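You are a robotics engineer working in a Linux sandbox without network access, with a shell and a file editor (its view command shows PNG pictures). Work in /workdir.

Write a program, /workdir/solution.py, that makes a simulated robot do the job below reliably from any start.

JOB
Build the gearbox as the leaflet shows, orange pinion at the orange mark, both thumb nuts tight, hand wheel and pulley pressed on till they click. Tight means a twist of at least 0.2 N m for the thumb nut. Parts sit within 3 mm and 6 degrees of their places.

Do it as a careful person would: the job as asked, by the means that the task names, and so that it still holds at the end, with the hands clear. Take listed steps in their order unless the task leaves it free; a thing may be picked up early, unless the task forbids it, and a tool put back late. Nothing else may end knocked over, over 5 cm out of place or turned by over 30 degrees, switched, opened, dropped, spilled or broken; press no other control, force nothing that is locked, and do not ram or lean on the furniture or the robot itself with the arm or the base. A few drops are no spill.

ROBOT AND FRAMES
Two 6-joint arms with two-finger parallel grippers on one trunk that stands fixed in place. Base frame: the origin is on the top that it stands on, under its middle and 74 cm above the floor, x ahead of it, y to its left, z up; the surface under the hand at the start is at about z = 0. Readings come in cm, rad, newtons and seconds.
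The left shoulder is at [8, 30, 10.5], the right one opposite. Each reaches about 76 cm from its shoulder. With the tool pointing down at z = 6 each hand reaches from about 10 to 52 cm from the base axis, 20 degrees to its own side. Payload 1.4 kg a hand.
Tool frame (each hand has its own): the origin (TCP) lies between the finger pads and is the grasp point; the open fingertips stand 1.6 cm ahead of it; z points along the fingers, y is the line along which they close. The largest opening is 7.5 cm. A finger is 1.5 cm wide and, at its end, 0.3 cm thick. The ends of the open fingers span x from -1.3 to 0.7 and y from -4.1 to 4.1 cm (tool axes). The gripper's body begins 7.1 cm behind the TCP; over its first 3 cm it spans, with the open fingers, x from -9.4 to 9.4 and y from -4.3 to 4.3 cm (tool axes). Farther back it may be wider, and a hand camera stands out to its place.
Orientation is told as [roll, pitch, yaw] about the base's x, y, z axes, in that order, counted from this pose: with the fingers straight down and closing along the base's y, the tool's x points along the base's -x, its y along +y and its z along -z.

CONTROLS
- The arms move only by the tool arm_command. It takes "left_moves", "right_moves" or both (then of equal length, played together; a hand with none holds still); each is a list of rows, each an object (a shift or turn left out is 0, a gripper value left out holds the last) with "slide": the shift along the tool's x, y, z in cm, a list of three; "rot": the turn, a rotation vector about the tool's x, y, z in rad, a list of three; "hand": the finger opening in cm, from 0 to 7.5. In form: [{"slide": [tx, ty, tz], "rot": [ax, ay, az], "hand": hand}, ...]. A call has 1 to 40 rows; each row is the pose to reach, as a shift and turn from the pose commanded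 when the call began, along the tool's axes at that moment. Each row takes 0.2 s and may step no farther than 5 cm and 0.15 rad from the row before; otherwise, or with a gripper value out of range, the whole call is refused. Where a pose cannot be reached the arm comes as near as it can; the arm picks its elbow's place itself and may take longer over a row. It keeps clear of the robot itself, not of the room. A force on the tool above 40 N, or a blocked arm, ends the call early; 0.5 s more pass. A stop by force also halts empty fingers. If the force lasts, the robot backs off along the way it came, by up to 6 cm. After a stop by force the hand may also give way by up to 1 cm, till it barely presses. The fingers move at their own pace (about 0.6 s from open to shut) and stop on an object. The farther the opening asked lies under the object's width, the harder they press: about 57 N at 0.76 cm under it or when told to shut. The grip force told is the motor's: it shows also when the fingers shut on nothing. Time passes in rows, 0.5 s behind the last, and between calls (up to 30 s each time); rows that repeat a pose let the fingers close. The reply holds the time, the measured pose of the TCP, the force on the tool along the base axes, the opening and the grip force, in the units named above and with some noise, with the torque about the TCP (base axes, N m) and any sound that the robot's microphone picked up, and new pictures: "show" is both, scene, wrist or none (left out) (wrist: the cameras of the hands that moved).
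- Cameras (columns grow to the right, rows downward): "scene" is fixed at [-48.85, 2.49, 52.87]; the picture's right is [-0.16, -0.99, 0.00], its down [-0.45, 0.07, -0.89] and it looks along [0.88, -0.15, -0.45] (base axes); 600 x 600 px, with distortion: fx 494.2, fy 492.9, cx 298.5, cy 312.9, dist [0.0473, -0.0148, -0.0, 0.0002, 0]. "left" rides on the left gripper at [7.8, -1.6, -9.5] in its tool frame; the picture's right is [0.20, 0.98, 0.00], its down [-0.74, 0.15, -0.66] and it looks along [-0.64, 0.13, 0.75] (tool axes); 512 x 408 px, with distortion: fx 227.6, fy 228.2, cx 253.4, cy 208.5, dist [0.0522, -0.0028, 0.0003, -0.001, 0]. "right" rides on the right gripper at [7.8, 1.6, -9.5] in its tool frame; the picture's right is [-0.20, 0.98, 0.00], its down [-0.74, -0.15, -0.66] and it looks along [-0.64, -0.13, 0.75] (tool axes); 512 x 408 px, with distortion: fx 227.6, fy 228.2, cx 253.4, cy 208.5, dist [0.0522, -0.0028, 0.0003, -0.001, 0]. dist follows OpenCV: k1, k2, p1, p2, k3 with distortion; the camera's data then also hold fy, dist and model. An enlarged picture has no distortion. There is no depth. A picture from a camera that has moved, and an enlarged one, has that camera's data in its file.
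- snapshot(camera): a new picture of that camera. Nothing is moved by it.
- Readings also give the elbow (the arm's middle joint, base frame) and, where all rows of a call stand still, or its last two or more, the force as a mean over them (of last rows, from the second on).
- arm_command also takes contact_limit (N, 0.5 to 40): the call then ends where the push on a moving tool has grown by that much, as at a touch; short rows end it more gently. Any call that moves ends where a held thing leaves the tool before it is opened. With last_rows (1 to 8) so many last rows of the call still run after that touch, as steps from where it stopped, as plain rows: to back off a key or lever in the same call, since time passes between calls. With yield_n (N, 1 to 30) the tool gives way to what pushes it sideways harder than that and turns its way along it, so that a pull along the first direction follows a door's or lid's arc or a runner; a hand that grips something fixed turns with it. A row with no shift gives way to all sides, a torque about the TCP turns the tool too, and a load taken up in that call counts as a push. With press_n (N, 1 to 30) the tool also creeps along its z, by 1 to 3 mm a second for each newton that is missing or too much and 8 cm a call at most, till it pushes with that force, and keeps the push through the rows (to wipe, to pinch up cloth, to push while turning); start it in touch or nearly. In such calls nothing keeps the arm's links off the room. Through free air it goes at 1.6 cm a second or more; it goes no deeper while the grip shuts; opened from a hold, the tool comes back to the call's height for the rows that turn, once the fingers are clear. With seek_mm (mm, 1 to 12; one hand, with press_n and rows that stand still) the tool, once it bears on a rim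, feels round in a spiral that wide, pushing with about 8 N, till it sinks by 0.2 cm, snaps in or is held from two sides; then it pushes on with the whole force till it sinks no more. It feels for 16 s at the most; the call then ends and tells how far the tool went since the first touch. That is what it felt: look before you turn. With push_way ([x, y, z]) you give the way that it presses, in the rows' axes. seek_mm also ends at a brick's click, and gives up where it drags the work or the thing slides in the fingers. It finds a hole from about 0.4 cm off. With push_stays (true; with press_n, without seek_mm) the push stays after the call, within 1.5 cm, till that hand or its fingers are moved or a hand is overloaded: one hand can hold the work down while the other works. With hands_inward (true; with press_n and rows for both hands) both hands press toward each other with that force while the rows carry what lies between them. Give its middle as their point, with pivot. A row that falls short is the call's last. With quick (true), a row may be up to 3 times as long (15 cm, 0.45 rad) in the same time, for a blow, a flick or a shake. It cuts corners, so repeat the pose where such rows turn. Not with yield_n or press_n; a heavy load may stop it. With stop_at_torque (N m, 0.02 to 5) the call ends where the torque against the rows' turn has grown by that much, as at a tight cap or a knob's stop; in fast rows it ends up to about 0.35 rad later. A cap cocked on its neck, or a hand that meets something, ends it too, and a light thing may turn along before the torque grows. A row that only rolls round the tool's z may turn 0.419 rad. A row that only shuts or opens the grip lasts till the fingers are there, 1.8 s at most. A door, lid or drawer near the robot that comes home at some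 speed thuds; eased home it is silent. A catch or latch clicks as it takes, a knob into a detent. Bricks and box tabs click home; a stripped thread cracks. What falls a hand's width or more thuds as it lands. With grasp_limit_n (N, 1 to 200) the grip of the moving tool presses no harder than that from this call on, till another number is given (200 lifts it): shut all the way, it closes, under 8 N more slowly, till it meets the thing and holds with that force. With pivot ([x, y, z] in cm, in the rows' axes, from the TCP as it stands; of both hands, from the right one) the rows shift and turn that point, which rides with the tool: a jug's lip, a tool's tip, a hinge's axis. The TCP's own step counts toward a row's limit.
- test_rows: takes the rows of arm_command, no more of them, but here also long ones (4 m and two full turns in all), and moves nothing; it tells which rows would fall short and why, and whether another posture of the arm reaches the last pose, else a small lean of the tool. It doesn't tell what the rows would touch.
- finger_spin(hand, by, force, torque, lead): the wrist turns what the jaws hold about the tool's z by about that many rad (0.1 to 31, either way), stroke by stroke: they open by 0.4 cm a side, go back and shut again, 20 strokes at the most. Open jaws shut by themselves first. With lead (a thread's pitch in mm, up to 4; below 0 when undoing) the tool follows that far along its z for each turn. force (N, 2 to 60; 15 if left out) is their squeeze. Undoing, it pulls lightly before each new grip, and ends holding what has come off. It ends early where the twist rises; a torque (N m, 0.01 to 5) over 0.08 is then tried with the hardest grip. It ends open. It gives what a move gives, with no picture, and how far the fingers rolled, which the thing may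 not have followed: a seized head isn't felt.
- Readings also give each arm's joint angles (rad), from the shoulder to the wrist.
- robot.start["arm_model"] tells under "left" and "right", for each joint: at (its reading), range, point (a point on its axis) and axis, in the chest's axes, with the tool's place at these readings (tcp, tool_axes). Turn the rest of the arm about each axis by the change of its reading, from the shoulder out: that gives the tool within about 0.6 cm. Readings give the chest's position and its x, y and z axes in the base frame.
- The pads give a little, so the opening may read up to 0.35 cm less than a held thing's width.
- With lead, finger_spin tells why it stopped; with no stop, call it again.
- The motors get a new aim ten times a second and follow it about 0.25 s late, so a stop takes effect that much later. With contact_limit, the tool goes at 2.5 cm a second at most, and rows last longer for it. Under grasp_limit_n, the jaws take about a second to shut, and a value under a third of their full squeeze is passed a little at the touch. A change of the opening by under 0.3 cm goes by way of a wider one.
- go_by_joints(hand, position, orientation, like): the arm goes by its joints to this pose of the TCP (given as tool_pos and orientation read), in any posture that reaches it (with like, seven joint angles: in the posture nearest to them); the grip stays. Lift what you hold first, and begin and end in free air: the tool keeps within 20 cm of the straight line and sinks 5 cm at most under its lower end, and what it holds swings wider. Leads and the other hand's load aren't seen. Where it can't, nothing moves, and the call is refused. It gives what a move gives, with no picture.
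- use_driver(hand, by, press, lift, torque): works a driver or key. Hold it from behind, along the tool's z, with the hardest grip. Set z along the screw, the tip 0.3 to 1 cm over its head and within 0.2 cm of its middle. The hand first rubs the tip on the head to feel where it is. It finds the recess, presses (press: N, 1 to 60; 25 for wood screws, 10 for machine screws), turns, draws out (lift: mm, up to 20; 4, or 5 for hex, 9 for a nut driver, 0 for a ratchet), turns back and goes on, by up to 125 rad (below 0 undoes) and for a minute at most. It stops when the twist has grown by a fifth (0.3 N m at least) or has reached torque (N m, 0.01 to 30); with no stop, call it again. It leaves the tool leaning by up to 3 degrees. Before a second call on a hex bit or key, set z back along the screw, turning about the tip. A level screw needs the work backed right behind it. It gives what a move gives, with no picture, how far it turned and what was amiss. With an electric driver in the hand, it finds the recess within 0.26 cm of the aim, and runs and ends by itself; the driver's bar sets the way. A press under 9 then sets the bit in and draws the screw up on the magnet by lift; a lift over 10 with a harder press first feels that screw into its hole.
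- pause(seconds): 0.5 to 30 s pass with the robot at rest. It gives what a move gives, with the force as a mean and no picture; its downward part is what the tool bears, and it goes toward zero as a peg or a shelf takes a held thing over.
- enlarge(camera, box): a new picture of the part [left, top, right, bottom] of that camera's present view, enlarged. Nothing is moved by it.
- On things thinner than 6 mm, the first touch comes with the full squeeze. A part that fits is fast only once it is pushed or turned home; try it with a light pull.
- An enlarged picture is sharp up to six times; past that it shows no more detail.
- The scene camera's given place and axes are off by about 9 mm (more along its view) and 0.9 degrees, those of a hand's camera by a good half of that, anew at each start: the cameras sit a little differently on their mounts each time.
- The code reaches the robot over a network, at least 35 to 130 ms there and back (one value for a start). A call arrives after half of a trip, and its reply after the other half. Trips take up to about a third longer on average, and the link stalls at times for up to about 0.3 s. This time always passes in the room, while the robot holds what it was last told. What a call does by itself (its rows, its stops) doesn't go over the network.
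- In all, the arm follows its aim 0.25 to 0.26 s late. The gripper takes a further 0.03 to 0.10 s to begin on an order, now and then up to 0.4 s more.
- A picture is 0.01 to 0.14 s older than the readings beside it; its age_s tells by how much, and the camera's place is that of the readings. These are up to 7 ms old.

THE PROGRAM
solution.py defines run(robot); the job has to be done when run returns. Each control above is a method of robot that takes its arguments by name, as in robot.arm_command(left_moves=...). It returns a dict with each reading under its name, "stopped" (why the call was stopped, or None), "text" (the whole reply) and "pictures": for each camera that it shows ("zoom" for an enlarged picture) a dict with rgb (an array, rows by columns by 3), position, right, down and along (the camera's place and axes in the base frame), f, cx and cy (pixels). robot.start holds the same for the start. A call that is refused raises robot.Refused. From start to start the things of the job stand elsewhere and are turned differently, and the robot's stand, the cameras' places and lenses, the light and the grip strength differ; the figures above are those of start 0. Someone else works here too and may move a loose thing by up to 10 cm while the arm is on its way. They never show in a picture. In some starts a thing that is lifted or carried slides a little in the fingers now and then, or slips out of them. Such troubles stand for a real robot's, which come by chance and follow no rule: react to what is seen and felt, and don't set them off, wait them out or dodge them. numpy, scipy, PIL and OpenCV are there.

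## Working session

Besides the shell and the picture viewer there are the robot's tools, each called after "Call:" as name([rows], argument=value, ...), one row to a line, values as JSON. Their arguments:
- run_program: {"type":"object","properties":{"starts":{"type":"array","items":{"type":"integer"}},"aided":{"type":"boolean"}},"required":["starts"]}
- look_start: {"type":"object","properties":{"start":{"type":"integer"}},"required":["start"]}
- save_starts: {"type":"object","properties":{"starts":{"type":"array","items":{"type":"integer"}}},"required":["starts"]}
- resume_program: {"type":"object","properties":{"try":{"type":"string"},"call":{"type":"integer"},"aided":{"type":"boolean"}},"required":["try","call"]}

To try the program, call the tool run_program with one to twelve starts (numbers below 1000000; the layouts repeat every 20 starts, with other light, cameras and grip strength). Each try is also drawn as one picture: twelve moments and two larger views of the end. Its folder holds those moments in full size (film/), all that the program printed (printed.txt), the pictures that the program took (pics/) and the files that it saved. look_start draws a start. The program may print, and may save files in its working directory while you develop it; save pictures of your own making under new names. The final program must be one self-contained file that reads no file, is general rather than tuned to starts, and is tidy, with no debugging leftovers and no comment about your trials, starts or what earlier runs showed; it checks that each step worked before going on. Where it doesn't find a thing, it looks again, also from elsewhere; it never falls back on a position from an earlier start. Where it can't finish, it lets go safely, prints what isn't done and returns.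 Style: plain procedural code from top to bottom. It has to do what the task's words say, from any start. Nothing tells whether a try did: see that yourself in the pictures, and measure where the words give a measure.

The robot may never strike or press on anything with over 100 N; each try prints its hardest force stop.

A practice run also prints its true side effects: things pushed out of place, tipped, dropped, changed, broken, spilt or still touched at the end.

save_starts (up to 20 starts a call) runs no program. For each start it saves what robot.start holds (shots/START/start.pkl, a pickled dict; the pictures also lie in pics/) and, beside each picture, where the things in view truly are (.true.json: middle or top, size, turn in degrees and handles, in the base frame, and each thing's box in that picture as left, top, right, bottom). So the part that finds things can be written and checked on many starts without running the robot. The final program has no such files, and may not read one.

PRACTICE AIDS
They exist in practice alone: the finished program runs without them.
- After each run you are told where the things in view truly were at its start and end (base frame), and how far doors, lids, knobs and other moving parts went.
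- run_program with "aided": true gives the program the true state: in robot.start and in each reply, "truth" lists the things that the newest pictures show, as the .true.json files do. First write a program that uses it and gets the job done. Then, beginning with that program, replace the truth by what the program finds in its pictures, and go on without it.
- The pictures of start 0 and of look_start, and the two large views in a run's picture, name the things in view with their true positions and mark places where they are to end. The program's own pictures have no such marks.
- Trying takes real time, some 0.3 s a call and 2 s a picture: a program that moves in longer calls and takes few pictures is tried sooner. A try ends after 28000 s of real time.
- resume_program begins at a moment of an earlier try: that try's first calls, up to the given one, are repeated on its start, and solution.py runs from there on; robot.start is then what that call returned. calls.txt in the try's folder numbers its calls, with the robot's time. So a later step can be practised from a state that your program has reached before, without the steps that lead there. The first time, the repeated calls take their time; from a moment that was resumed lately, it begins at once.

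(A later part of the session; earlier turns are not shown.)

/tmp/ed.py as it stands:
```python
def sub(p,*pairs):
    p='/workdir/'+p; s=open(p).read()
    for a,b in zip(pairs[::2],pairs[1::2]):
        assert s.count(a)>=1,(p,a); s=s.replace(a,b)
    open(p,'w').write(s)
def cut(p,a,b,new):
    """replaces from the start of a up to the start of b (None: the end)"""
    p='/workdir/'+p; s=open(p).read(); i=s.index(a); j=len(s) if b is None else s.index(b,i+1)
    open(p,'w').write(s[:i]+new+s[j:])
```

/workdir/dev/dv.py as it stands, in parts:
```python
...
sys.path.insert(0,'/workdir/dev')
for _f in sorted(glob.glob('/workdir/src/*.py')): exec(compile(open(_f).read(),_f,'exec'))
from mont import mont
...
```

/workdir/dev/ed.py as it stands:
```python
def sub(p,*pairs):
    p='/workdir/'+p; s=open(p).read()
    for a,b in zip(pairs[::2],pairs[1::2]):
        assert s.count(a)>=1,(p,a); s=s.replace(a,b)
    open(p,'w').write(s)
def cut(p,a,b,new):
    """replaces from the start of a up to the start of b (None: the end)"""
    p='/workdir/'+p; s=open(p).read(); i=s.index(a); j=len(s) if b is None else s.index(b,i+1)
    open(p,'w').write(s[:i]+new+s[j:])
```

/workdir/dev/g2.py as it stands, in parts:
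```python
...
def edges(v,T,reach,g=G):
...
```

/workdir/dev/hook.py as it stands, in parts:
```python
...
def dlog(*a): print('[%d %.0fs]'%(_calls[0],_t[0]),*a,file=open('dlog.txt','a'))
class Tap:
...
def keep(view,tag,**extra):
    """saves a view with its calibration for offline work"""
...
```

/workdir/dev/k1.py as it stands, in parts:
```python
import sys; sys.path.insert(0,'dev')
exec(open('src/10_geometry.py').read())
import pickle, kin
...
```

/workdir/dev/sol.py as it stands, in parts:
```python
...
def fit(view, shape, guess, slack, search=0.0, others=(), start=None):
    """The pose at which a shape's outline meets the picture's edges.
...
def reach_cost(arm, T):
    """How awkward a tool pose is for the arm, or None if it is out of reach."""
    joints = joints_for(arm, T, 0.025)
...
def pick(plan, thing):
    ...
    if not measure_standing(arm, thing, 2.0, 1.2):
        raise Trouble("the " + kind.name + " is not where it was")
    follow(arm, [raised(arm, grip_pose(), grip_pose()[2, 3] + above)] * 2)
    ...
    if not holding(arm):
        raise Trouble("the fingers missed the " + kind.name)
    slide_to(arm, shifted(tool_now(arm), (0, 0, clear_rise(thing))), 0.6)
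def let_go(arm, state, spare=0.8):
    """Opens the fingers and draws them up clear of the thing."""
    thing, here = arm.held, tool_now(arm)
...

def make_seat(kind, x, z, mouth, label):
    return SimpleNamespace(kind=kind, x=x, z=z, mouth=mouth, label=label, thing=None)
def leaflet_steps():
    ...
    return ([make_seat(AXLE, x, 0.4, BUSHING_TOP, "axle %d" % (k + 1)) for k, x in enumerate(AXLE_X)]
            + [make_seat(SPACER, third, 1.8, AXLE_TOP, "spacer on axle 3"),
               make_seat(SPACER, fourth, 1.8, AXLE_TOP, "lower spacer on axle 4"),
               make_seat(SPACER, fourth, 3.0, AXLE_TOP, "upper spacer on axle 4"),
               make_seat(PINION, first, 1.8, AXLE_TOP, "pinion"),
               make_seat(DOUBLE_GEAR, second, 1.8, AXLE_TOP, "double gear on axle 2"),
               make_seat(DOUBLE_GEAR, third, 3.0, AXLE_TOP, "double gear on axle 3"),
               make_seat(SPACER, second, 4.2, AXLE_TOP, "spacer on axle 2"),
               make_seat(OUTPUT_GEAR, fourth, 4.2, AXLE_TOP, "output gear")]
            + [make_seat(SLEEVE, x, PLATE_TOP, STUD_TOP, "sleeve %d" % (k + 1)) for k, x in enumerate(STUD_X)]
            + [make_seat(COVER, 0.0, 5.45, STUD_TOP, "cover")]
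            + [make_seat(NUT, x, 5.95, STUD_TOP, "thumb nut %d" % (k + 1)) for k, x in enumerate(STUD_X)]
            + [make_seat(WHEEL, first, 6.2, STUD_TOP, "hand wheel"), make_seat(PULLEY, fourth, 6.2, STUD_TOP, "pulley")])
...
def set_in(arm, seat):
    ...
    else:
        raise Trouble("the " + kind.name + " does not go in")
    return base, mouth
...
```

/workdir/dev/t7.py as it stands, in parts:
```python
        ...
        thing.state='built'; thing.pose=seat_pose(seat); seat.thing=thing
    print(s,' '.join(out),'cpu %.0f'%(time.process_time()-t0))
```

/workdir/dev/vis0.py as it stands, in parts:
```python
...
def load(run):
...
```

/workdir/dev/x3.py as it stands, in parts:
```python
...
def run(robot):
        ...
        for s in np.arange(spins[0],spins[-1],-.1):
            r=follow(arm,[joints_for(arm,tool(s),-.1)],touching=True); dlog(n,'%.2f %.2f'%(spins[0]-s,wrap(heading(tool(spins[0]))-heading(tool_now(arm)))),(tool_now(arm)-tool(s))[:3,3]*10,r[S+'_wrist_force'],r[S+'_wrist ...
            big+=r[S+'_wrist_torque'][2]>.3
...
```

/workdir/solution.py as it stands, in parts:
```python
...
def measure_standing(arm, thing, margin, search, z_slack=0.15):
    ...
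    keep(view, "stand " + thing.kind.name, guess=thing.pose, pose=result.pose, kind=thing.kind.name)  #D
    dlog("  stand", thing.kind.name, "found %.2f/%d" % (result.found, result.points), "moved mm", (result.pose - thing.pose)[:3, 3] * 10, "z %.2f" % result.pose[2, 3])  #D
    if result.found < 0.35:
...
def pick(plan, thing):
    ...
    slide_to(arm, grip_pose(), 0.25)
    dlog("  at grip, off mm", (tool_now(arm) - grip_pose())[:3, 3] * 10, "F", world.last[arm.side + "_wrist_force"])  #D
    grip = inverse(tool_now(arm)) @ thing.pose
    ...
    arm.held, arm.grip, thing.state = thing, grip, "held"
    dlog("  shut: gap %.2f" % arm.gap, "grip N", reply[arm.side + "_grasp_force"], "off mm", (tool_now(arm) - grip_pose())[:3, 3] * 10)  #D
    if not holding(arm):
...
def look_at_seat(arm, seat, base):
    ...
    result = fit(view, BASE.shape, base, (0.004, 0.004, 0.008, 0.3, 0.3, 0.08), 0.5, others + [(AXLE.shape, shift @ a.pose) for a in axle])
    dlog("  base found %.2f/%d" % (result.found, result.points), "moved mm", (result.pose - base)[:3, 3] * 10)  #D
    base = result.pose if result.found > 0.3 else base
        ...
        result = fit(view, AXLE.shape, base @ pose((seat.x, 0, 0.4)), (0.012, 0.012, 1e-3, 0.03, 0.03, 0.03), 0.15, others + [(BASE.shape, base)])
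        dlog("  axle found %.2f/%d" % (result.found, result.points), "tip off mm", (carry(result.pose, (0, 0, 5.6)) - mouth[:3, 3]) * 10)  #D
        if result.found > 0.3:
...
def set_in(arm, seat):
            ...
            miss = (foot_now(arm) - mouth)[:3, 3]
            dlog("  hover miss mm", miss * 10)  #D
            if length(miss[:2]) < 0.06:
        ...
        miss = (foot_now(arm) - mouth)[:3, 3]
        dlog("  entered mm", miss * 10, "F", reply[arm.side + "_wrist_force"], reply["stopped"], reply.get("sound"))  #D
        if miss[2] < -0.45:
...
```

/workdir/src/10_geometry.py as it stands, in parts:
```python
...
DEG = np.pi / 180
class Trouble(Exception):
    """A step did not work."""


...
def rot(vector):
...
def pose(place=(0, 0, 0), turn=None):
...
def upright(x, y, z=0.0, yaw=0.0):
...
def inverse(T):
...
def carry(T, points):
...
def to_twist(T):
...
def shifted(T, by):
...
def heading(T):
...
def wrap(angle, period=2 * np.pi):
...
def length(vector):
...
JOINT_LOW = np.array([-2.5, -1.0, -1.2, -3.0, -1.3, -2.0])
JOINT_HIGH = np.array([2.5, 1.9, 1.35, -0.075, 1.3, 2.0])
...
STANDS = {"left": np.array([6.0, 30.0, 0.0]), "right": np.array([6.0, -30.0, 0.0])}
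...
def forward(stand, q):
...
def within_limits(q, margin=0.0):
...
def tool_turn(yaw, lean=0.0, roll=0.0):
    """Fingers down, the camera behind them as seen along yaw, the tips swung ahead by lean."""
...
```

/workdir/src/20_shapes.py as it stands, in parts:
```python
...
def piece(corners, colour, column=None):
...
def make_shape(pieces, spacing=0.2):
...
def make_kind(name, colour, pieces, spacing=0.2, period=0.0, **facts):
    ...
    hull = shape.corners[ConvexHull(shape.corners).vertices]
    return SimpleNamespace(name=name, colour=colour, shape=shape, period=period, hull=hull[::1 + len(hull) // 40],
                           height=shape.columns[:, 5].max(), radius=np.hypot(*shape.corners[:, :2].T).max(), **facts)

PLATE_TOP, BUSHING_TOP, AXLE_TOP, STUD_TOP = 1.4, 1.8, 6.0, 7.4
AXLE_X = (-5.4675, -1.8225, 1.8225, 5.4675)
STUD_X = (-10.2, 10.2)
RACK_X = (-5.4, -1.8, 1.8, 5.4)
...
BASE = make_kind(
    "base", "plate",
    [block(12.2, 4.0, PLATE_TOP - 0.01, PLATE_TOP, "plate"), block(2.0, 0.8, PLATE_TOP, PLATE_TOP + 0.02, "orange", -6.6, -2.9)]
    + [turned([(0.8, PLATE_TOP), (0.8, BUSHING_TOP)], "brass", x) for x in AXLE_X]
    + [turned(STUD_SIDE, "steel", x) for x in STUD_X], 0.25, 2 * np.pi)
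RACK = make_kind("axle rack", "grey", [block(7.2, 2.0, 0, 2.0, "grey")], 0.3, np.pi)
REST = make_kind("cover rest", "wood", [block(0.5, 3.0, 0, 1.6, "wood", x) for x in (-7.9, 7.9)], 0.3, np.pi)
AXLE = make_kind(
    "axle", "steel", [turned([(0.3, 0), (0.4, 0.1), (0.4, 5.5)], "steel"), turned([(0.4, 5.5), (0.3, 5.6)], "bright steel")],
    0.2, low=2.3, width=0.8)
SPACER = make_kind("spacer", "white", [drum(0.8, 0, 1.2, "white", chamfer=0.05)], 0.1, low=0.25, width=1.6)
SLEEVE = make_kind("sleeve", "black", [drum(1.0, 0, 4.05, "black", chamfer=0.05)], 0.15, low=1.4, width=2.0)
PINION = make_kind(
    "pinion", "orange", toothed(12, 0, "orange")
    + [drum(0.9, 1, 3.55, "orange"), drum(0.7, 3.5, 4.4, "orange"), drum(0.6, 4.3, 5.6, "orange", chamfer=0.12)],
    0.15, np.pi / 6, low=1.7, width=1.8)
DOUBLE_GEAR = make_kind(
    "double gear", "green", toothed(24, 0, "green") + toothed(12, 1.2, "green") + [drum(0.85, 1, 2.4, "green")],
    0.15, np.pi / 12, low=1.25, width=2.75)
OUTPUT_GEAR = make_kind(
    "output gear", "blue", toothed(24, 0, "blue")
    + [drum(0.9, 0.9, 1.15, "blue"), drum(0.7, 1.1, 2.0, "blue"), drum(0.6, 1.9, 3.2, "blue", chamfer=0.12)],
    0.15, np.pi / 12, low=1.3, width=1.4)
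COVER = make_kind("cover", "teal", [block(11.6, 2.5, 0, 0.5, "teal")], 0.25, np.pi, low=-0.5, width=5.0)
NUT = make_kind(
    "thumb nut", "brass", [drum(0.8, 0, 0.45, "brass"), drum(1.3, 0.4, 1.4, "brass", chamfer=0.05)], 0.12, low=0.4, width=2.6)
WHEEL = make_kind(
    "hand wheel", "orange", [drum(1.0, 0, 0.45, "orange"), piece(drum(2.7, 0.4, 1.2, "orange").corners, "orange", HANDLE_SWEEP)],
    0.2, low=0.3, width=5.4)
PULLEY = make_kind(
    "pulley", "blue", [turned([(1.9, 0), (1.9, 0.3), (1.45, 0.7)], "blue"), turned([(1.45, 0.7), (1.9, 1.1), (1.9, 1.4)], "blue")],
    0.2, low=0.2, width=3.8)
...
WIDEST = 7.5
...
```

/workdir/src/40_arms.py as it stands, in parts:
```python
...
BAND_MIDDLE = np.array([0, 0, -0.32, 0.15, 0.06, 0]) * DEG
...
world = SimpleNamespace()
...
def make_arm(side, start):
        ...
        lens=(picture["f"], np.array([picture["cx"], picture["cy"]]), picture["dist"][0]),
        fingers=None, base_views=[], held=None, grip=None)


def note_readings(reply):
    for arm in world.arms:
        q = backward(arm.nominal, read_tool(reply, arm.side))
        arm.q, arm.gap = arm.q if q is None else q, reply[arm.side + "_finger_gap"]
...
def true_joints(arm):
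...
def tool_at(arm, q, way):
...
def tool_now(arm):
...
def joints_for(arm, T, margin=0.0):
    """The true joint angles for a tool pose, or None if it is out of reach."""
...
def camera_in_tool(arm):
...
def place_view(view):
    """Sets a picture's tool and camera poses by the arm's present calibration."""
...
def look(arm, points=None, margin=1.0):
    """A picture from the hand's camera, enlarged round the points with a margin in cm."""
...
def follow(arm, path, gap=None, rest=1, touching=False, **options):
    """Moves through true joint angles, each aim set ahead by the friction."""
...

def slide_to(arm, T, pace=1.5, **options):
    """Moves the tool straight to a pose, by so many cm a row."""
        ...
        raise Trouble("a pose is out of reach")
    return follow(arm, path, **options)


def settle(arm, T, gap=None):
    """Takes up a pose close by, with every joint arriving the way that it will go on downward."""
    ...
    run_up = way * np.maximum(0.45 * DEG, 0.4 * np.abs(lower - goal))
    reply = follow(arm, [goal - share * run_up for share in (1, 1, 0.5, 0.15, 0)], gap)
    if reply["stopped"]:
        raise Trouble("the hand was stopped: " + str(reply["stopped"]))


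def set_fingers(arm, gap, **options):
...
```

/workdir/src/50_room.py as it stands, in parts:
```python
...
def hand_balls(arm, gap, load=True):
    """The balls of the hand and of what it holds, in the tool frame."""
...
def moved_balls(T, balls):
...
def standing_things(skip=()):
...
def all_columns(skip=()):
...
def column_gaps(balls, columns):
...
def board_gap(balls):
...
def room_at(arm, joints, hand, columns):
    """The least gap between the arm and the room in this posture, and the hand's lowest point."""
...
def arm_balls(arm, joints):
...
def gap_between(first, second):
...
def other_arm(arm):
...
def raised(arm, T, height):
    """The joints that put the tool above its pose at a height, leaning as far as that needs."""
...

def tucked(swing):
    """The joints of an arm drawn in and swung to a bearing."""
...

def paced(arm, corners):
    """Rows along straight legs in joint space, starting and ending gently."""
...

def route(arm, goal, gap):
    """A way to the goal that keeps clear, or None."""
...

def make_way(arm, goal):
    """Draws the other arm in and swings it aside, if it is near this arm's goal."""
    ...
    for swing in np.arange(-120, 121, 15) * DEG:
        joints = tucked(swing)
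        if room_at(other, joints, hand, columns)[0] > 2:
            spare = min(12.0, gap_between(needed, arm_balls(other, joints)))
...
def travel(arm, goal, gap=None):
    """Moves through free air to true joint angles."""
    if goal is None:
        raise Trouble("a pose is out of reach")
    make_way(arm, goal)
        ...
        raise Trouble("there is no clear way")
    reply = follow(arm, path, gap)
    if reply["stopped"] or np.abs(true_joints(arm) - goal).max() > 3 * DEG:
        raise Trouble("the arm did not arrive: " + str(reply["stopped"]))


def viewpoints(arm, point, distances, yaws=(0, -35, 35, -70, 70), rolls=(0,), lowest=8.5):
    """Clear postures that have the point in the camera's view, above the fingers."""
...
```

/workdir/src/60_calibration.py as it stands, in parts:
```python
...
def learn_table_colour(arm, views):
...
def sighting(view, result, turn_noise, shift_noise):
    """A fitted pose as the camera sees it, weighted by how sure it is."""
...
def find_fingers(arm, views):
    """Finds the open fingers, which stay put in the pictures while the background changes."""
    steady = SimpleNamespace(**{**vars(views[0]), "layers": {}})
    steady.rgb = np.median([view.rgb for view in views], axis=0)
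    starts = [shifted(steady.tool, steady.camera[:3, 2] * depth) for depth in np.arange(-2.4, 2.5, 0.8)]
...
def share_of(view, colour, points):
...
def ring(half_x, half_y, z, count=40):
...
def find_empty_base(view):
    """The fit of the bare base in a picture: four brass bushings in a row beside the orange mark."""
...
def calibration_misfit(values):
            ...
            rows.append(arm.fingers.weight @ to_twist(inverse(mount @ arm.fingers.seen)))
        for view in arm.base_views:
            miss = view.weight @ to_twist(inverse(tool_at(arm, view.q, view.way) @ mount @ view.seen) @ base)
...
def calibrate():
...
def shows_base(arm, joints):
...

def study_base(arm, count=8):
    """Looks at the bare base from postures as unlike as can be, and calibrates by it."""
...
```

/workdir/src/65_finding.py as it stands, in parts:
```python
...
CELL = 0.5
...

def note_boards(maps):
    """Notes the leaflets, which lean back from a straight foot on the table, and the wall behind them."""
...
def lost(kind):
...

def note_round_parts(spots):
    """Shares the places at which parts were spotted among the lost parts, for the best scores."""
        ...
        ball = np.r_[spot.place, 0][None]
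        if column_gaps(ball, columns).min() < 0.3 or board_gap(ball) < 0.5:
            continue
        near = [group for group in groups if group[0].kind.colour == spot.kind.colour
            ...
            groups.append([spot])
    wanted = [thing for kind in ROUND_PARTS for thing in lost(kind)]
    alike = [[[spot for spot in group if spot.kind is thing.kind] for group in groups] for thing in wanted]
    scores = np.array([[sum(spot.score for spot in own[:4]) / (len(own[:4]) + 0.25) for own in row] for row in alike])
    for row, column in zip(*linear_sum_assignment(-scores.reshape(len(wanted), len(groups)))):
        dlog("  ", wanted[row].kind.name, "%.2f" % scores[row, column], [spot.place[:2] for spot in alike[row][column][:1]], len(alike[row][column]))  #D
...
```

View /tmp/m.png

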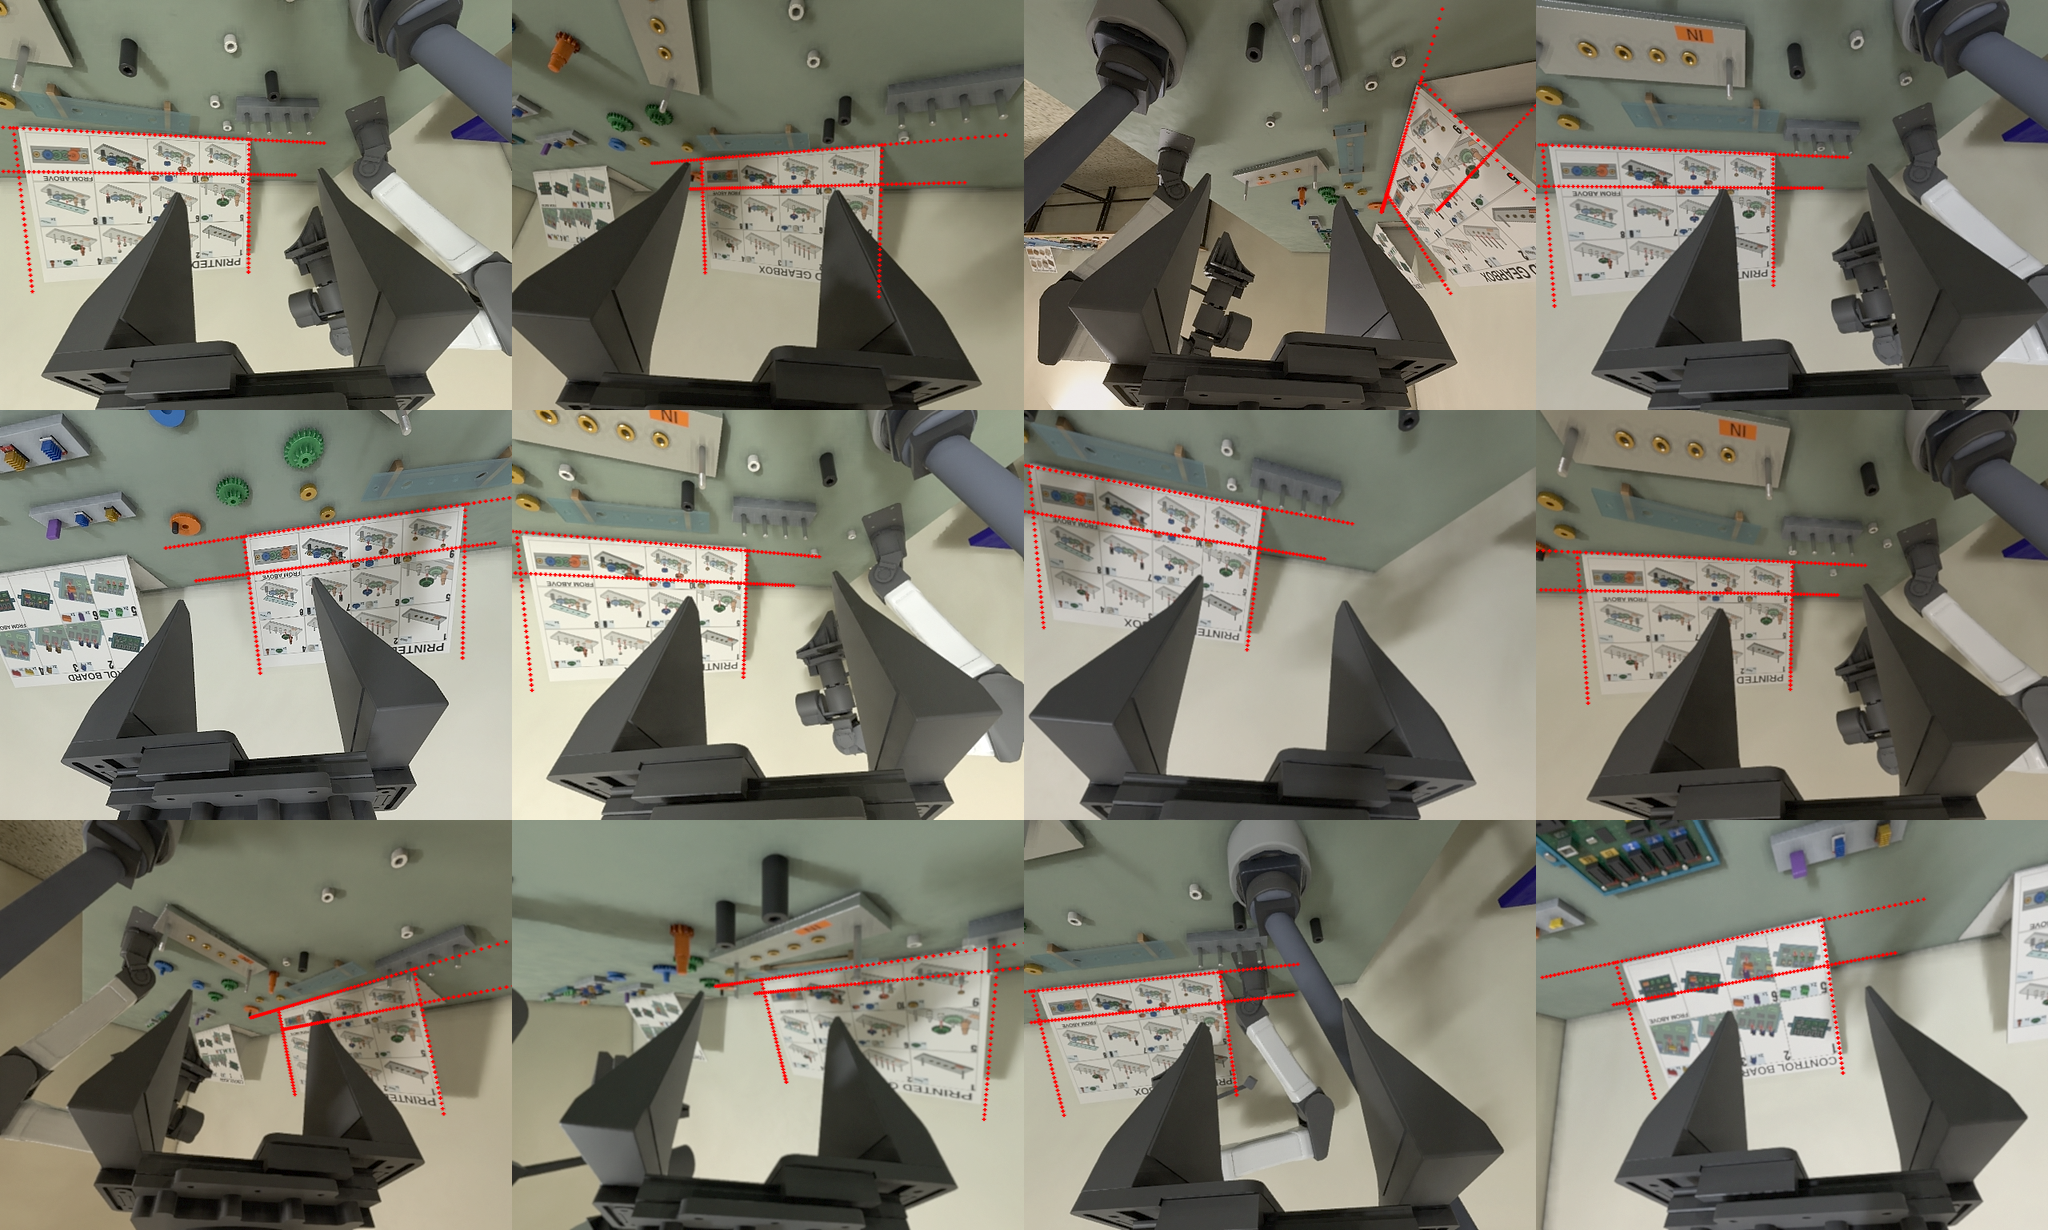

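```bash
cd /workdir; cp -r src /tmp/src_before; python3 - <<'E'
exec(open('/workdir/dev/ed.py').read())
# ---- shapes
sub('src/20_shapes.py',
'''    return SimpleNamespace(name=name, colour=colour, shape=shape, period=period, hull=hull[::1 + len(hull) // 40],
''','''    hull = hull[::1 + len(hull) // 40] if len(hull) > 8 else np.vstack([hull, shape.edges[::12, :3]])
    return SimpleNamespace(name=name, colour=colour, shape=shape, period=period, hull=hull,
''')
# ---- arms
sub('src/40_arms.py',
'''def note_readings(reply):
''','''def note_readings(reply):
    world.heard += str(reply.get("heard") or "")
''',
'fingers=None, base_views=[], held=None','fingers=None, sightings=[], held=None',
'''def slide_to(arm, T, pace=1.5, **options):''','''def unstopped(reply):
    if reply["stopped"]:
        raise Trouble("the hand was stopped: " + str(reply["stopped"]))
    return reply


def slide_to(arm, T, pace=1.5, **options):''',
'''    return follow(arm, path, **options)
''','''    return unstopped(follow(arm, path, **options))
''',
'''    reply = follow(arm, [goal - share * run_up for share in (1, 1, 0.5, 0.15, 0)], gap)
    if reply["stopped"]:
        raise Trouble("the hand was stopped: " + str(reply["stopped"]))
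''','''    unstopped(follow(arm, [goal - share * run_up for share in (1, 1, 0.5, 0.15, 0)], gap))
''')
# ---- room
cut('src/50_room.py','def tucked','def paced','''def tucked(arm, swing, elbow=18):
    """The joints of an arm drawn in and swung to a bearing."""
    return np.array([swing, -21 * DEG, elbow * DEG, -10 * DEG, 0, 0]) + arm.errors[:6]


''')
cut('src/50_room.py','def route','def make_way','''def detours(arm, start, goal):
    """The corners of ways from one posture to another, the plainest first."""
    yield [start, goal]
    ends = [forward(arm.stand, joints) for joints in (start, goal)]
    inner = [tucked(arm, joints[0]) for joints in (start, goal)]
    lifts = [[raised(arm, T, height) for T in ends] for height in (13, 17, 10.5)]
    lifts = [[own if lifted is None else lifted for own, lifted in zip((start, goal), pair)] for pair in lifts]
    for up, down in lifts:
        for middle in ([], inner[:1], inner[1:], inner):
            yield [start, up, *middle, down, goal]
    for count in range(90):
        up, down = lifts[count % 3]
        share = world.dice.uniform(0, 1, 6) if count < 30 else world.dice.uniform(0, 1)
        middle = up + share * (down - up) + world.dice.normal(0, count / 60, 6) * (0.4, 0.2, 0.2, 0.2, 0.1, 0.6)
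        if within_limits(middle - arm.errors[:6], 0.03):
            yield [start, up, middle, down, goal]


def route(arm, goal, gap):
    """A way to the goal that keeps clear, or None."""
    start, hand, columns = true_joints(arm), hand_balls(arm, max(gap, arm.gap)), all_columns()
    other = arm_balls(other_arm(arm), true_joints(other_arm(arm)))
    ends = [forward(arm.stand, joints) for joints in (start, goal)]
    rooms = [room_at(arm, joints, hand, columns) for joints in (start, goal)]
    apart = min(2.0, gap_between(arm_balls(arm, start), other) - 0.5)
    for corners in detours(arm, start, goal):
        path = paced(arm, corners)
        for joints in np.vstack([path[first::3] for first in range(3)]):
            room, low = room_at(arm, joints, hand, columns)
            distances = [length((forward(arm.stand, joints) - T)[:2, 3]) for T in ends]
            wanted = min(1.2, *(gap_there - 0.3 + 0.25 * d for (gap_there, _), d in zip(rooms, distances)))
            floor = min(7.5, *(low_there - 0.5 + 0.6 * max(0, d - 3) for (_, low_there), d in zip(rooms, distances)))
            if room < wanted or low < floor or gap_between(arm_balls(arm, joints), other) < apart:
                break
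        else:
            return path
    return None


''')
sub('src/50_room.py','joints = tucked(swing)\n        if room_at(other, joints, hand, columns)[0] > 2:','joints = tucked(other, swing)\n        if room_at(other, joints, hand, columns)[0] > 1.2:',
'''    reply = follow(arm, path, gap)
    if reply["stopped"] or np.abs(true_joints(arm) - goal).max() > 3 * DEG:
        raise Trouble("the arm did not arrive: " + str(reply["stopped"]))
''','''    unstopped(follow(arm, path, gap))
    if np.abs(true_joints(arm) - goal).max() > 6 * DEG:
        dlog("  off", (true_joints(arm) - goal) / DEG, goal / DEG)  #D
        raise Trouble("the arm did not arrive")
''')
# ---- calibration
s=open('src/60_calibration.py').read().replace('arm.base_views','arm.sightings'); open('src/60_calibration.py','w').write(s)
sub('src/60_calibration.py','''    steady.rgb = np.median''','''    place_view(steady).rgb = np.median''','''{**vars(views[0]), "layers": {}}''','vars(views[0])')
cut('src/60_calibration.py','def study_base',None,'''def base_postures(arm, count=8):
    """Postures with the base in view, as unlike as can be, in an order that makes short ways."""
    middle = carry(world.base.pose, (0, 0, PLATE_TOP))
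    choices = [joints for joints in viewpoints(arm, middle, (20, 25, 31), rolls=(0, -14, 14)) if shows_base(arm, joints)]
    if not choices:
        return []
    spread = np.array(choices) * (3, 1.5, 1.5, 1.5, 2, 0.8)
    chosen = [int(np.linalg.norm(spread - np.median(spread, 0), axis=1).argmin())]
    while len(chosen) < min(count, len(choices)):
        chosen.append(int(np.linalg.norm(spread[:, None] - spread[chosen], axis=2).min(1).argmax()))
    postures = [arm.q]
    while chosen:
        nearest = min(chosen, key=lambda index: np.abs(choices[index] - postures[-1]).max())
        chosen.remove(nearest)
        postures.append(choices[nearest])
    return postures[1:]


def calibrate_by(views):
    """Calibrates the arms by pictures of the open fingers and the bare base. Tells whether they show the base."""
    seen = []
    for arm in world.arms:
        own = [view for view in views if view.arm is arm]
        learn_table_colour(arm, own)
        find_fingers(arm, own)
        arm.sightings = []
        for view in own:
            result = find_empty_base(place_view(view))
            view.layers = {}
            if result:
                arm.sightings.append(sighting(view, result, 0.08 * DEG, 0.025))
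                seen.append(result)
    if seen:
        world.base.pose, world.base.state = max(seen, key=lambda result: result.found * result.points).pose, "fixed"
        calibrate()
    for arm in world.arms:  #D
        dlog("calibrated", arm.side, bool(arm.fingers), np.array([length(v.weight @ to_twist(inverse(tool_at(arm, v.q, v.way) @ camera_in_tool(arm) @ v.seen) @ world.base.pose)) for v in arm.sightings]).round().astype(int), arm.errors[:6] / DEG, arm.errors[27:], world.base.pose[:2, 3])  #D
    return bool(seen)
''')
# ---- finding
cut('src/65_finding.py','def note_boards','def note_round_parts','''def outside(columns, margin):
    """The table's cells that are clear of these columns."""
    cells = np.c_[GROUND.reshape(-1, 3), np.zeros(GROUND.size // 3)]
    return np.all([column_gaps(cells, column[None] + (0, 0, 0, 0, 0, 99, 0))[:, 0] > margin for column in columns], 0).reshape(GROUND.shape[:2])


def note_boards(maps):
    """Notes the leaflets, which lean back from a straight foot on the table, and the wall behind them."""
    table = maps["table"]
    paper = (maps["white"] - table) * outside(all_columns(), 1.0)
    found = best_boxes([(paper, 0.7, 0, 2.5, 20.5, 2), (paper, 0.6, 0, 8, 20.5, 3.5), (table, 1.5, 0, -1.5, 21, 1),
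                        (table, 0.6, 23, 2, 1.5, 2), (table, 0.6, -23, 2, 1.5, 2)], 2 * np.pi, 3)
    dlog("leaflets", [(round(s, 2), T[:2, 3], round(heading(T) / DEG)) for s, T in found])  #D
    first = found[0][1]
    in_line = [T for _, T in found if abs(carry(inverse(first), T[:3, 3])[1]) < 7 and abs(wrap(heading(T) - heading(first))) < 0.2]
    world.boards = [SimpleNamespace(pose=T, half=21.5, lean=25 * DEG, height=27.0) for T in in_line]
    world.boards.append(SimpleNamespace(pose=first @ pose((0, 18, 0)), half=200.0, lean=0.0, height=200.0))


def things_of(kind, state):
    return [thing for thing in world.things if thing.kind is kind and thing.state == state]


def move_with(holder, T):
    """Notes a new pose of the base or the rack, and so of the parts that it holds."""
    change = T @ inverse(holder.pose)
    for thing in world.things:
        if thing is holder or thing.holder is holder:
            thing.pose = change @ thing.pose


def level(T, z=0.0):
    return upright(T[0, 3], T[1, 3], z, heading(T))


def note_rack(maps):
    grey = (maps["grey"] - 0.15 * maps["white"]) * outside(all_columns(), 0.5)
    nearness = np.float32(np.clip(1.5 - np.linalg.norm(GROUND - world.base.pose[:3, 3], axis=2) / 60, 0, 1))
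    found = best_boxes([(grey, 1.6, 0, 0, 7, 1.5), (grey, -0.6, 0, 0, 9, 3.5), (maps["table"], 0.5, 0, 0, 11, 5.5),
                        (nearness, 0.4, 0, 0, 1, 1)], np.pi, 2)
    dlog("rack", [(round(s, 2), T[:2, 3], round(heading(T) / DEG)) for s, T in found])  #D
    score, T = found[0]
    if score > 1.4:
        move_with(world.rack, T @ upright(0, 0, 0, np.pi * (abs(wrap(heading(T) - heading(world.rack.pose))) > np.pi / 2)))
        for thing in world.things:
            if thing is world.rack or thing.holder is world.rack:
                thing.state = "fixed" if thing is world.rack else "loose"


def note_cover(maps):
    (score, T), = best_boxes([(maps["teal"], 2, 0, 0, 11.5, 2.5), (maps["teal"], -1, 0, 0, 13.5, 4.5)], np.pi)
    dlog("cover %.2f" % score, T[:2, 3], heading(T) / DEG)  #D
    if score > 0.55:
        if world.rest.state == "lost":
            world.rest.pose, world.rest.state = T, "fixed"
        on_rest = length((T - world.rest.pose)[:2, 3]) < 3
        world.cover.pose, world.cover.state = shifted(T, (0, 0, REST.height * on_rest)), "loose"


def note_base(maps, view):
    """Finds the base anew, with what is built on it."""
    boxes = [(maps["plate"] - maps["table"], 1, 0, 0, 12, 3.5), (maps["table"], 1, 0, 0, 14.5, 6.5), (maps["orange"], 0.3, -6.6, -2.9, 1.5, 0.5)]
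    (_, T), = best_boxes(boxes, 2 * np.pi)
    results = []
    for guess in (T, T @ upright(0, 0, 0, np.pi)):
        change = guess @ inverse(world.base.pose)
        others = [(thing.kind.shape, change @ thing.pose) for thing in world.things if thing.holder is world.base]
        results.append(fit(view, BASE.shape, guess, (0.005, 0.005, 0.05, 1, 1, 0.1), 1.5, others))
    best = max(results, key=lambda result: result.found)
    dlog("base anew", [(round(r.found, 2), r.pose[:2, 3], round(heading(r.pose) / DEG)) for r in results])  #D
    if best.found > 0.45:
        move_with(world.base, level(best.pose))
        world.base.state = "fixed"


''')
sub('src/65_finding.py','for thing in lost(kind)]','for thing in things_of(kind, "lost")]',
'''        if column_gaps(ball, columns).min() < 0.3 or board_gap(ball) < 0.5:
''','''        if column_gaps(ball, columns).min() < 0.3 or board_gap(ball) < 0.5 or mistakes_at(spot.kind, spot.place) > 2:
''',
'''def note_round_parts''','''def mistakes_at(kind, place):
    """How often a part of a kind was looked for closely at a place and was not there."""
    return sum(other is kind and length(where - place) < 1.5 for other, where in world.mistakes)


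def note_round_parts''',
'''    scores = np.array([[sum(spot.score for spot in own[:4]) / (len(own[:4]) + 0.25) for own in row] for row in alike])
''','''    scores = np.array([[sum(spot.score - 0.1 * mistakes_at(spot.kind, spot.place) for spot in own[:4]) / (len(own[:4]) + 0.25)
                        for own in row] for row in alike])
''')
E
cat > src/68_survey.py <<'E'


# ------------------------------------------------------------------------------- looking about

def views_from(arm, postures):
    """Wide pictures from those of the postures that the arm can get to."""
    views = []
    for joints in postures:
        try:
            if room_at(arm, joints, hand_balls(arm, WIDEST), all_columns())[0] > 0.8:
                travel(arm, joints, None if arm.held else WIDEST)
                views.append(look(arm))
                keep(views[-1], "wide")  #D
        except Trouble as trouble:
            dlog("  no view:", trouble)  #D
            if arm.held and not holding(arm):
                raise trouble
    return views


def sweep(arm, elbow, first, last):
    """Pictures with the arm drawn in, from one bearing to another, counted outward in degrees."""
    outward = np.sign(STANDS[arm.side][1])
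    bearings = np.linspace(first, last, int(np.ceil(abs(last - first) / 34)) + 1)
    return views_from(arm, [tucked(arm, outward * bearing * DEG, elbow) for bearing in bearings])


def home_bearing(arm):
    return np.sign(STANDS[arm.side][1]) * arm.home[0] / DEG


def views_round(point, count):
    """Wide pictures of a place from unlike postures, by the nearer arm that can see it."""
    for arm in sorted(world.arms, key=lambda arm: abs(length(point - arm.stand[:3, 3]) - 32)):
        choices = list(viewpoints(arm, point, (26, 32), yaws=(0, -35, 35), lowest=10))
        if choices:
            farthest = max(choices, key=lambda joints: length(joints - choices[0]))
            views = views_from(arm, [choices[0], farthest][:count])
            if views:
                return views
    return []


def note_things(views):
    """Notes those of the lost things that the pictures show."""
    maps, spots = scan(views, [kind for kind in ROUND_PARTS if things_of(kind, "lost")])
    if world.base.state == "lost" and views:
        note_base(maps, min(views, key=lambda view: length((view.camera - world.base.pose)[:3, 3])))
    if world.cover.state == "lost":
        note_cover(maps)
    if world.rack.state == "lost":
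        note_rack(maps)
    note_round_parts(spots)
    return maps


def search(things):
    """Looks for lost things where they were last, then all over the table, till one of them is found."""
    places = [thing.pose[:3, 3] * (1, 1, 0) for thing in things if thing.seen]
    places += [None] + [np.array([x, y, 0.0]) for y in (0, 28, -28, 55, -55) for x in (22, 46)]
    for place in places:
        if place is None:
            views = [view for arm in world.arms for elbow, first, last in ((2, -65, 55), (24, 55, -95))
                     for view in sweep(arm, elbow, first, last)]
        else:
            views = views_round(place, 2)
        note_things(views)
        if any(thing.state != "lost" for thing in things):
            return
    raise GiveUp("the " + things[0].kind.name + " is nowhere to be seen")


def survey():
    """Finds the leaflets, the base and the parts, and calibrates the arms."""
    views = []
    for arm in world.arms:
        travel(arm, tucked(arm, arm.home[0], 0), WIDEST)
    for arm in world.arms:
        own = sweep(arm, 0, home_bearing(arm), -65)
        learn_table_colour(arm, own)
        views += own
    note_boards(scan(views)[0])
    for arm in world.arms:
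        views += sweep(arm, 25, -95, home_bearing(arm))
    if not calibrate_by(views):
        for arm in world.arms:
            views += sweep(arm, 25, home_bearing(arm) + 25, 60) + sweep(arm, 10, 60, -80)
        if not calibrate_by(views):
            raise GiveUp("the base is nowhere to be seen")
    note_boards(scan(views)[0])
    for arm in world.arms:
        views += views_from(arm, base_postures(arm))
    calibrate_by(views)
    world.maps = note_things(views)
    note_boards(world.maps)
    for thing in world.things:
        thing.seen = thing.state != "lost"
E
cat > src/70_handling.py <<'E'


# ------------------------------------------------------------------------------ choosing a grip
# A grip is the pose of the thing in the tool frame. A station is a pose at which a thing is to be
# held, with how far the hand must be able to rise from there and how wide its fingers will open.

def grip_of(kind, lean, roll=0.0):
    turn = tool_turn(0, lean, roll)
    height = kind.low + 0.48 * np.cos(lean) + 0.62 * abs(np.sin(lean))
    return inverse(pose((0, 0, height) - turn[:, 2], turn))


def opening(kind, spare=1.4):
    return min(WIDEST, kind.width + spare)


def station(kind, T, rise=None):
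    """A station on the table, or with a rise given, on the base."""
    clear = 2.2 if kind in (AXLE, COVER) else min(2.5, kind.height - kind.low + 0.8)
    return SimpleNamespace(pose=T, rise=rise or clear, gap=opening(kind, 0.7 if rise else 1.4), weight=1 if rise else 0.5)


def reach_cost(arm, T):
    """How awkward a tool pose is for the arm, or None if it is out of reach."""
    joints = joints_for(arm, T, 0.025)
    if joints is None:
        return None
    q = joints - arm.errors[:6]
    spare = np.minimum(q - JOINT_LOW, JOINT_HIGH - q)
    failures = sum(other is arm and length((T - tool)[:2, 3]) < 3 and length(T[:3, :3] - tool[:3, :3]) < 0.5
                   for other, tool in world.failures)
    return 0.2 * q[5] ** 2 + 0.6 * q[4] ** 2 + 5 * max(0, 0.35 - spare[2]) + 8 * np.maximum(0, 0.1 - spare).sum() + 2 * failures


def best_posture(arm, thing, grip, stop):
    """The cost and the tool pose of the best way to hold a thing at a station."""
    kind, choices = thing.kind, []
    for spin in (0, np.pi) if kind is COVER else np.arange(36) * 10 * DEG:
        tool = stop.pose @ upright(0, 0, 0, spin) @ inverse(grip)
        costs = [reach_cost(arm, shifted(tool, (0, 0, z))) for z in (stop.rise, 0)]
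        if None not in costs:
            choices.append((max(costs), tool))
    hand, columns, best = hand_balls(arm, stop.gap, False), all_columns([thing]), (np.inf, None)
    point = carry(stop.pose, (0, 0, kind.low / 2 + 0.3))
    aside = columns[np.linalg.norm(columns[:, :2] - point[:2], axis=1) > 0.5]
    for cost, tool in sorted(choices, key=lambda choice: choice[0]):
        if cost > best[0]:
            break
        room = min(room_at(arm, joints_for(arm, shifted(tool, (0, 0, z))), hand, columns)[0] for z in (0, 1.5, stop.rise))
        body = moved_balls(tool, hand[hand[:, 3] > 0])
        sight = np.c_[point + np.outer(np.linspace(0.15, 0.9, 12), carry(tool, arm.mount[:3, 3]) - point), np.full(12, 0.4)]
        cost += 2.5 * max(0, 0.9 - room) + 0.3 * (column_gaps(sight, aside).min(1) < 0).sum()
        if room > 0.12 and (body[:, 2] - body[:, 3]).min() > 0.6 and cost < best[0]:
            best = (cost, tool)
    return best


def best_grip(arm, thing, stations, limit=np.inf):
    """The cheapest grip by which an arm can hold a thing at all of the stations, if under the limit."""
    kind, best = thing.kind, SimpleNamespace(cost=limit, tool=None)
    rolls = (0, 6, -6, 12, -12) if kind is COVER else (0,)
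    tilts = [(lean, roll) for lean in (0, 6, -6, 12, -12, 18, -18, 24, 30, 36, 42) for roll in rolls]
    for lean, roll in sorted(tilts, key=lambda tilt: np.hypot(tilt[0], 2 * tilt[1])):
        grip, cost, tools = grip_of(kind, lean * DEG, roll * DEG), (lean / 20) ** 2 + (roll / 10) ** 2, []
        for stop in stations:
            if cost < best.cost:
                more, tool = best_posture(arm, thing, grip, stop)
                cost, tools = cost + stop.weight * more, tools + [tool]
        if cost < best.cost:
            best = SimpleNamespace(cost=cost, arm=arm, thing=thing, grip=grip, tool=tools[0])
    return best


def resting_places(thing, arms):
    """Stations at which a thing can be set down, those first that suit the arms best."""
    kind = thing.kind
    if kind is COVER:
        return [station(kind, shifted(world.rest.pose, (0, 0, REST.height)))]
    if kind is AXLE:
        holes = [world.rack.pose @ pose((x, 0, 0.4)) for x in RACK_X]
        return [station(kind, T) for T in holes if all(length((T - other.pose)[:2, 3]) > 1 for other in things_of(AXLE, "loose"))]
    reach = int((kind.radius + 2.5) / CELL) * 2 + 1
    bare = cv2.erode(cv2.blur(world.maps["table"], (3, 3)), np.ones((reach, reach))) > 0.55
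    cells = GROUND[::6, ::6][bare[::6, ::6]]
    balls = np.c_[cells, np.zeros(len(cells))]
    room = column_gaps(balls, all_columns([thing]) + (0, 0, 0, 0, 0, 99, 0)).min(1) - kind.radius
    costs = sum((np.linalg.norm(cells - arm.stand[:3, 3], axis=1) - 30) ** 2 for arm in arms) / 40 + 1.5 * np.maximum(0, 7 - room)
    order = [index for index in np.argsort(costs)[:60] if room[index] > 3 and board_gap(balls[index:index + 1]) > kind.radius + 6]
    return [station(kind, pose(cells[index])) for index in order[:12:2]]


# ------------------------------------------------------------------------------------ measuring

def occluders(skip, near, change=np.eye(4)):
    """The shapes and poses of the things near a place, which may hide others in a picture."""
    return [(thing.kind.shape, change @ thing.pose) for thing in standing_things(skip)
            if length(thing.pose[:2, 3] - near[:2]) < 7 + thing.kind.radius]


def fit_part(view, kind, guess, slack, search, others):
    """Fits a part, trying the turns of its teeth."""
    toothy = kind.period > 0 and kind is not COVER
    slack = np.r_[slack[:2], kind.period / 3 if toothy else slack[2] if kind is COVER else 1e-3, slack[3:]]
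    starts = [guess @ upright(0, 0, 0, share * kind.period) for share in ((0, -1 / 3, 1 / 3) if toothy else (0,))]
    return max((fit(view, kind.shape, start, slack, search, others) for start in starts), key=lambda result: result.found)


def measure_rack(view, search):
    """Notes the pose of the rack with the axles in it. Tells whether it is there."""
    axles = [inverse(world.rack.pose) @ thing.pose for thing in world.things if thing.holder is world.rack]
    pieces = [piece(carry(T, part.corners), part.colour, part.column) for T in axles for part in AXLE.shape.pieces]
    shape = make_shape(RACK.shape.pieces + pieces, 0.3)
    others = occluders([thing for thing in world.things if thing.kind in (RACK, AXLE)], world.rack.pose[:3, 3])
    result = fit(view, shape, world.rack.pose, (0.004, 0.004, 0.05, 1, 1, 0.1), search, others)
    dlog("  rack found %.2f/%d" % (result.found, result.points), "moved mm", (result.pose - world.rack.pose)[:3, 3] * 10)  #D
    if result.found > 0.25:
        move_with(world.rack, result.pose)
    return result.found > 0.25


def measure_standing(arm, thing, margin, search):
    """Looks closely at a loose thing and notes its pose. Raises Trouble if it is not there."""
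    kind, racked = thing.kind, thing.holder is world.rack
    view = look(arm, carry(thing.pose, kind.hull), margin + 2.5 * racked)
    keep(view, "stand " + kind.name, guess=thing.pose, kind=kind.name, things=[(t.kind.name, t.pose) for t in standing_things()])  #D
    if racked and not measure_rack(view, search * 1.6):
        for other in world.things:
            if other is world.rack or other.holder is world.rack:
                other.state = "lost"
        raise Trouble("the rack is not where it was")
    slack, search = ((0.012, 0.012, 0, 0.12, 0.12, 0.03), 0.25) if racked else ((0.004, 0.004, 0.05, 1, 1, 0.12), search)
    result = fit_part(view, kind, thing.pose, slack, search, occluders([thing], thing.pose[:3, 3]))
    match = match_part(view, kind, result.pose) if kind in ROUND_PARTS else 1.0
    dlog("  stand", kind.name, "found %.2f/%d match %.2f" % (result.found, result.points, match), "moved mm", (result.pose - thing.pose)[:3, 3] * 10, "z %.2f" % result.pose[2, 3])  #D
    if result.found > 0.25 and match > 0.35:
        thing.pose = result.pose
    elif not racked:
        thing.state = "lost"
        world.mistakes.append((kind, thing.pose[:3, 3]))
        raise Trouble("the " + kind.name + " is not where it was")


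def measure_held(arm, view):
    """Notes how the held thing sits in the fingers, and looks farther if it has slid."""
    kind, guess = arm.held.kind, view.tool @ arm.grip
    result = fit_part(view, kind, guess, (0.012, 0.02, 0.01, 0.2, 0.15, 0.08), 0.3, [])
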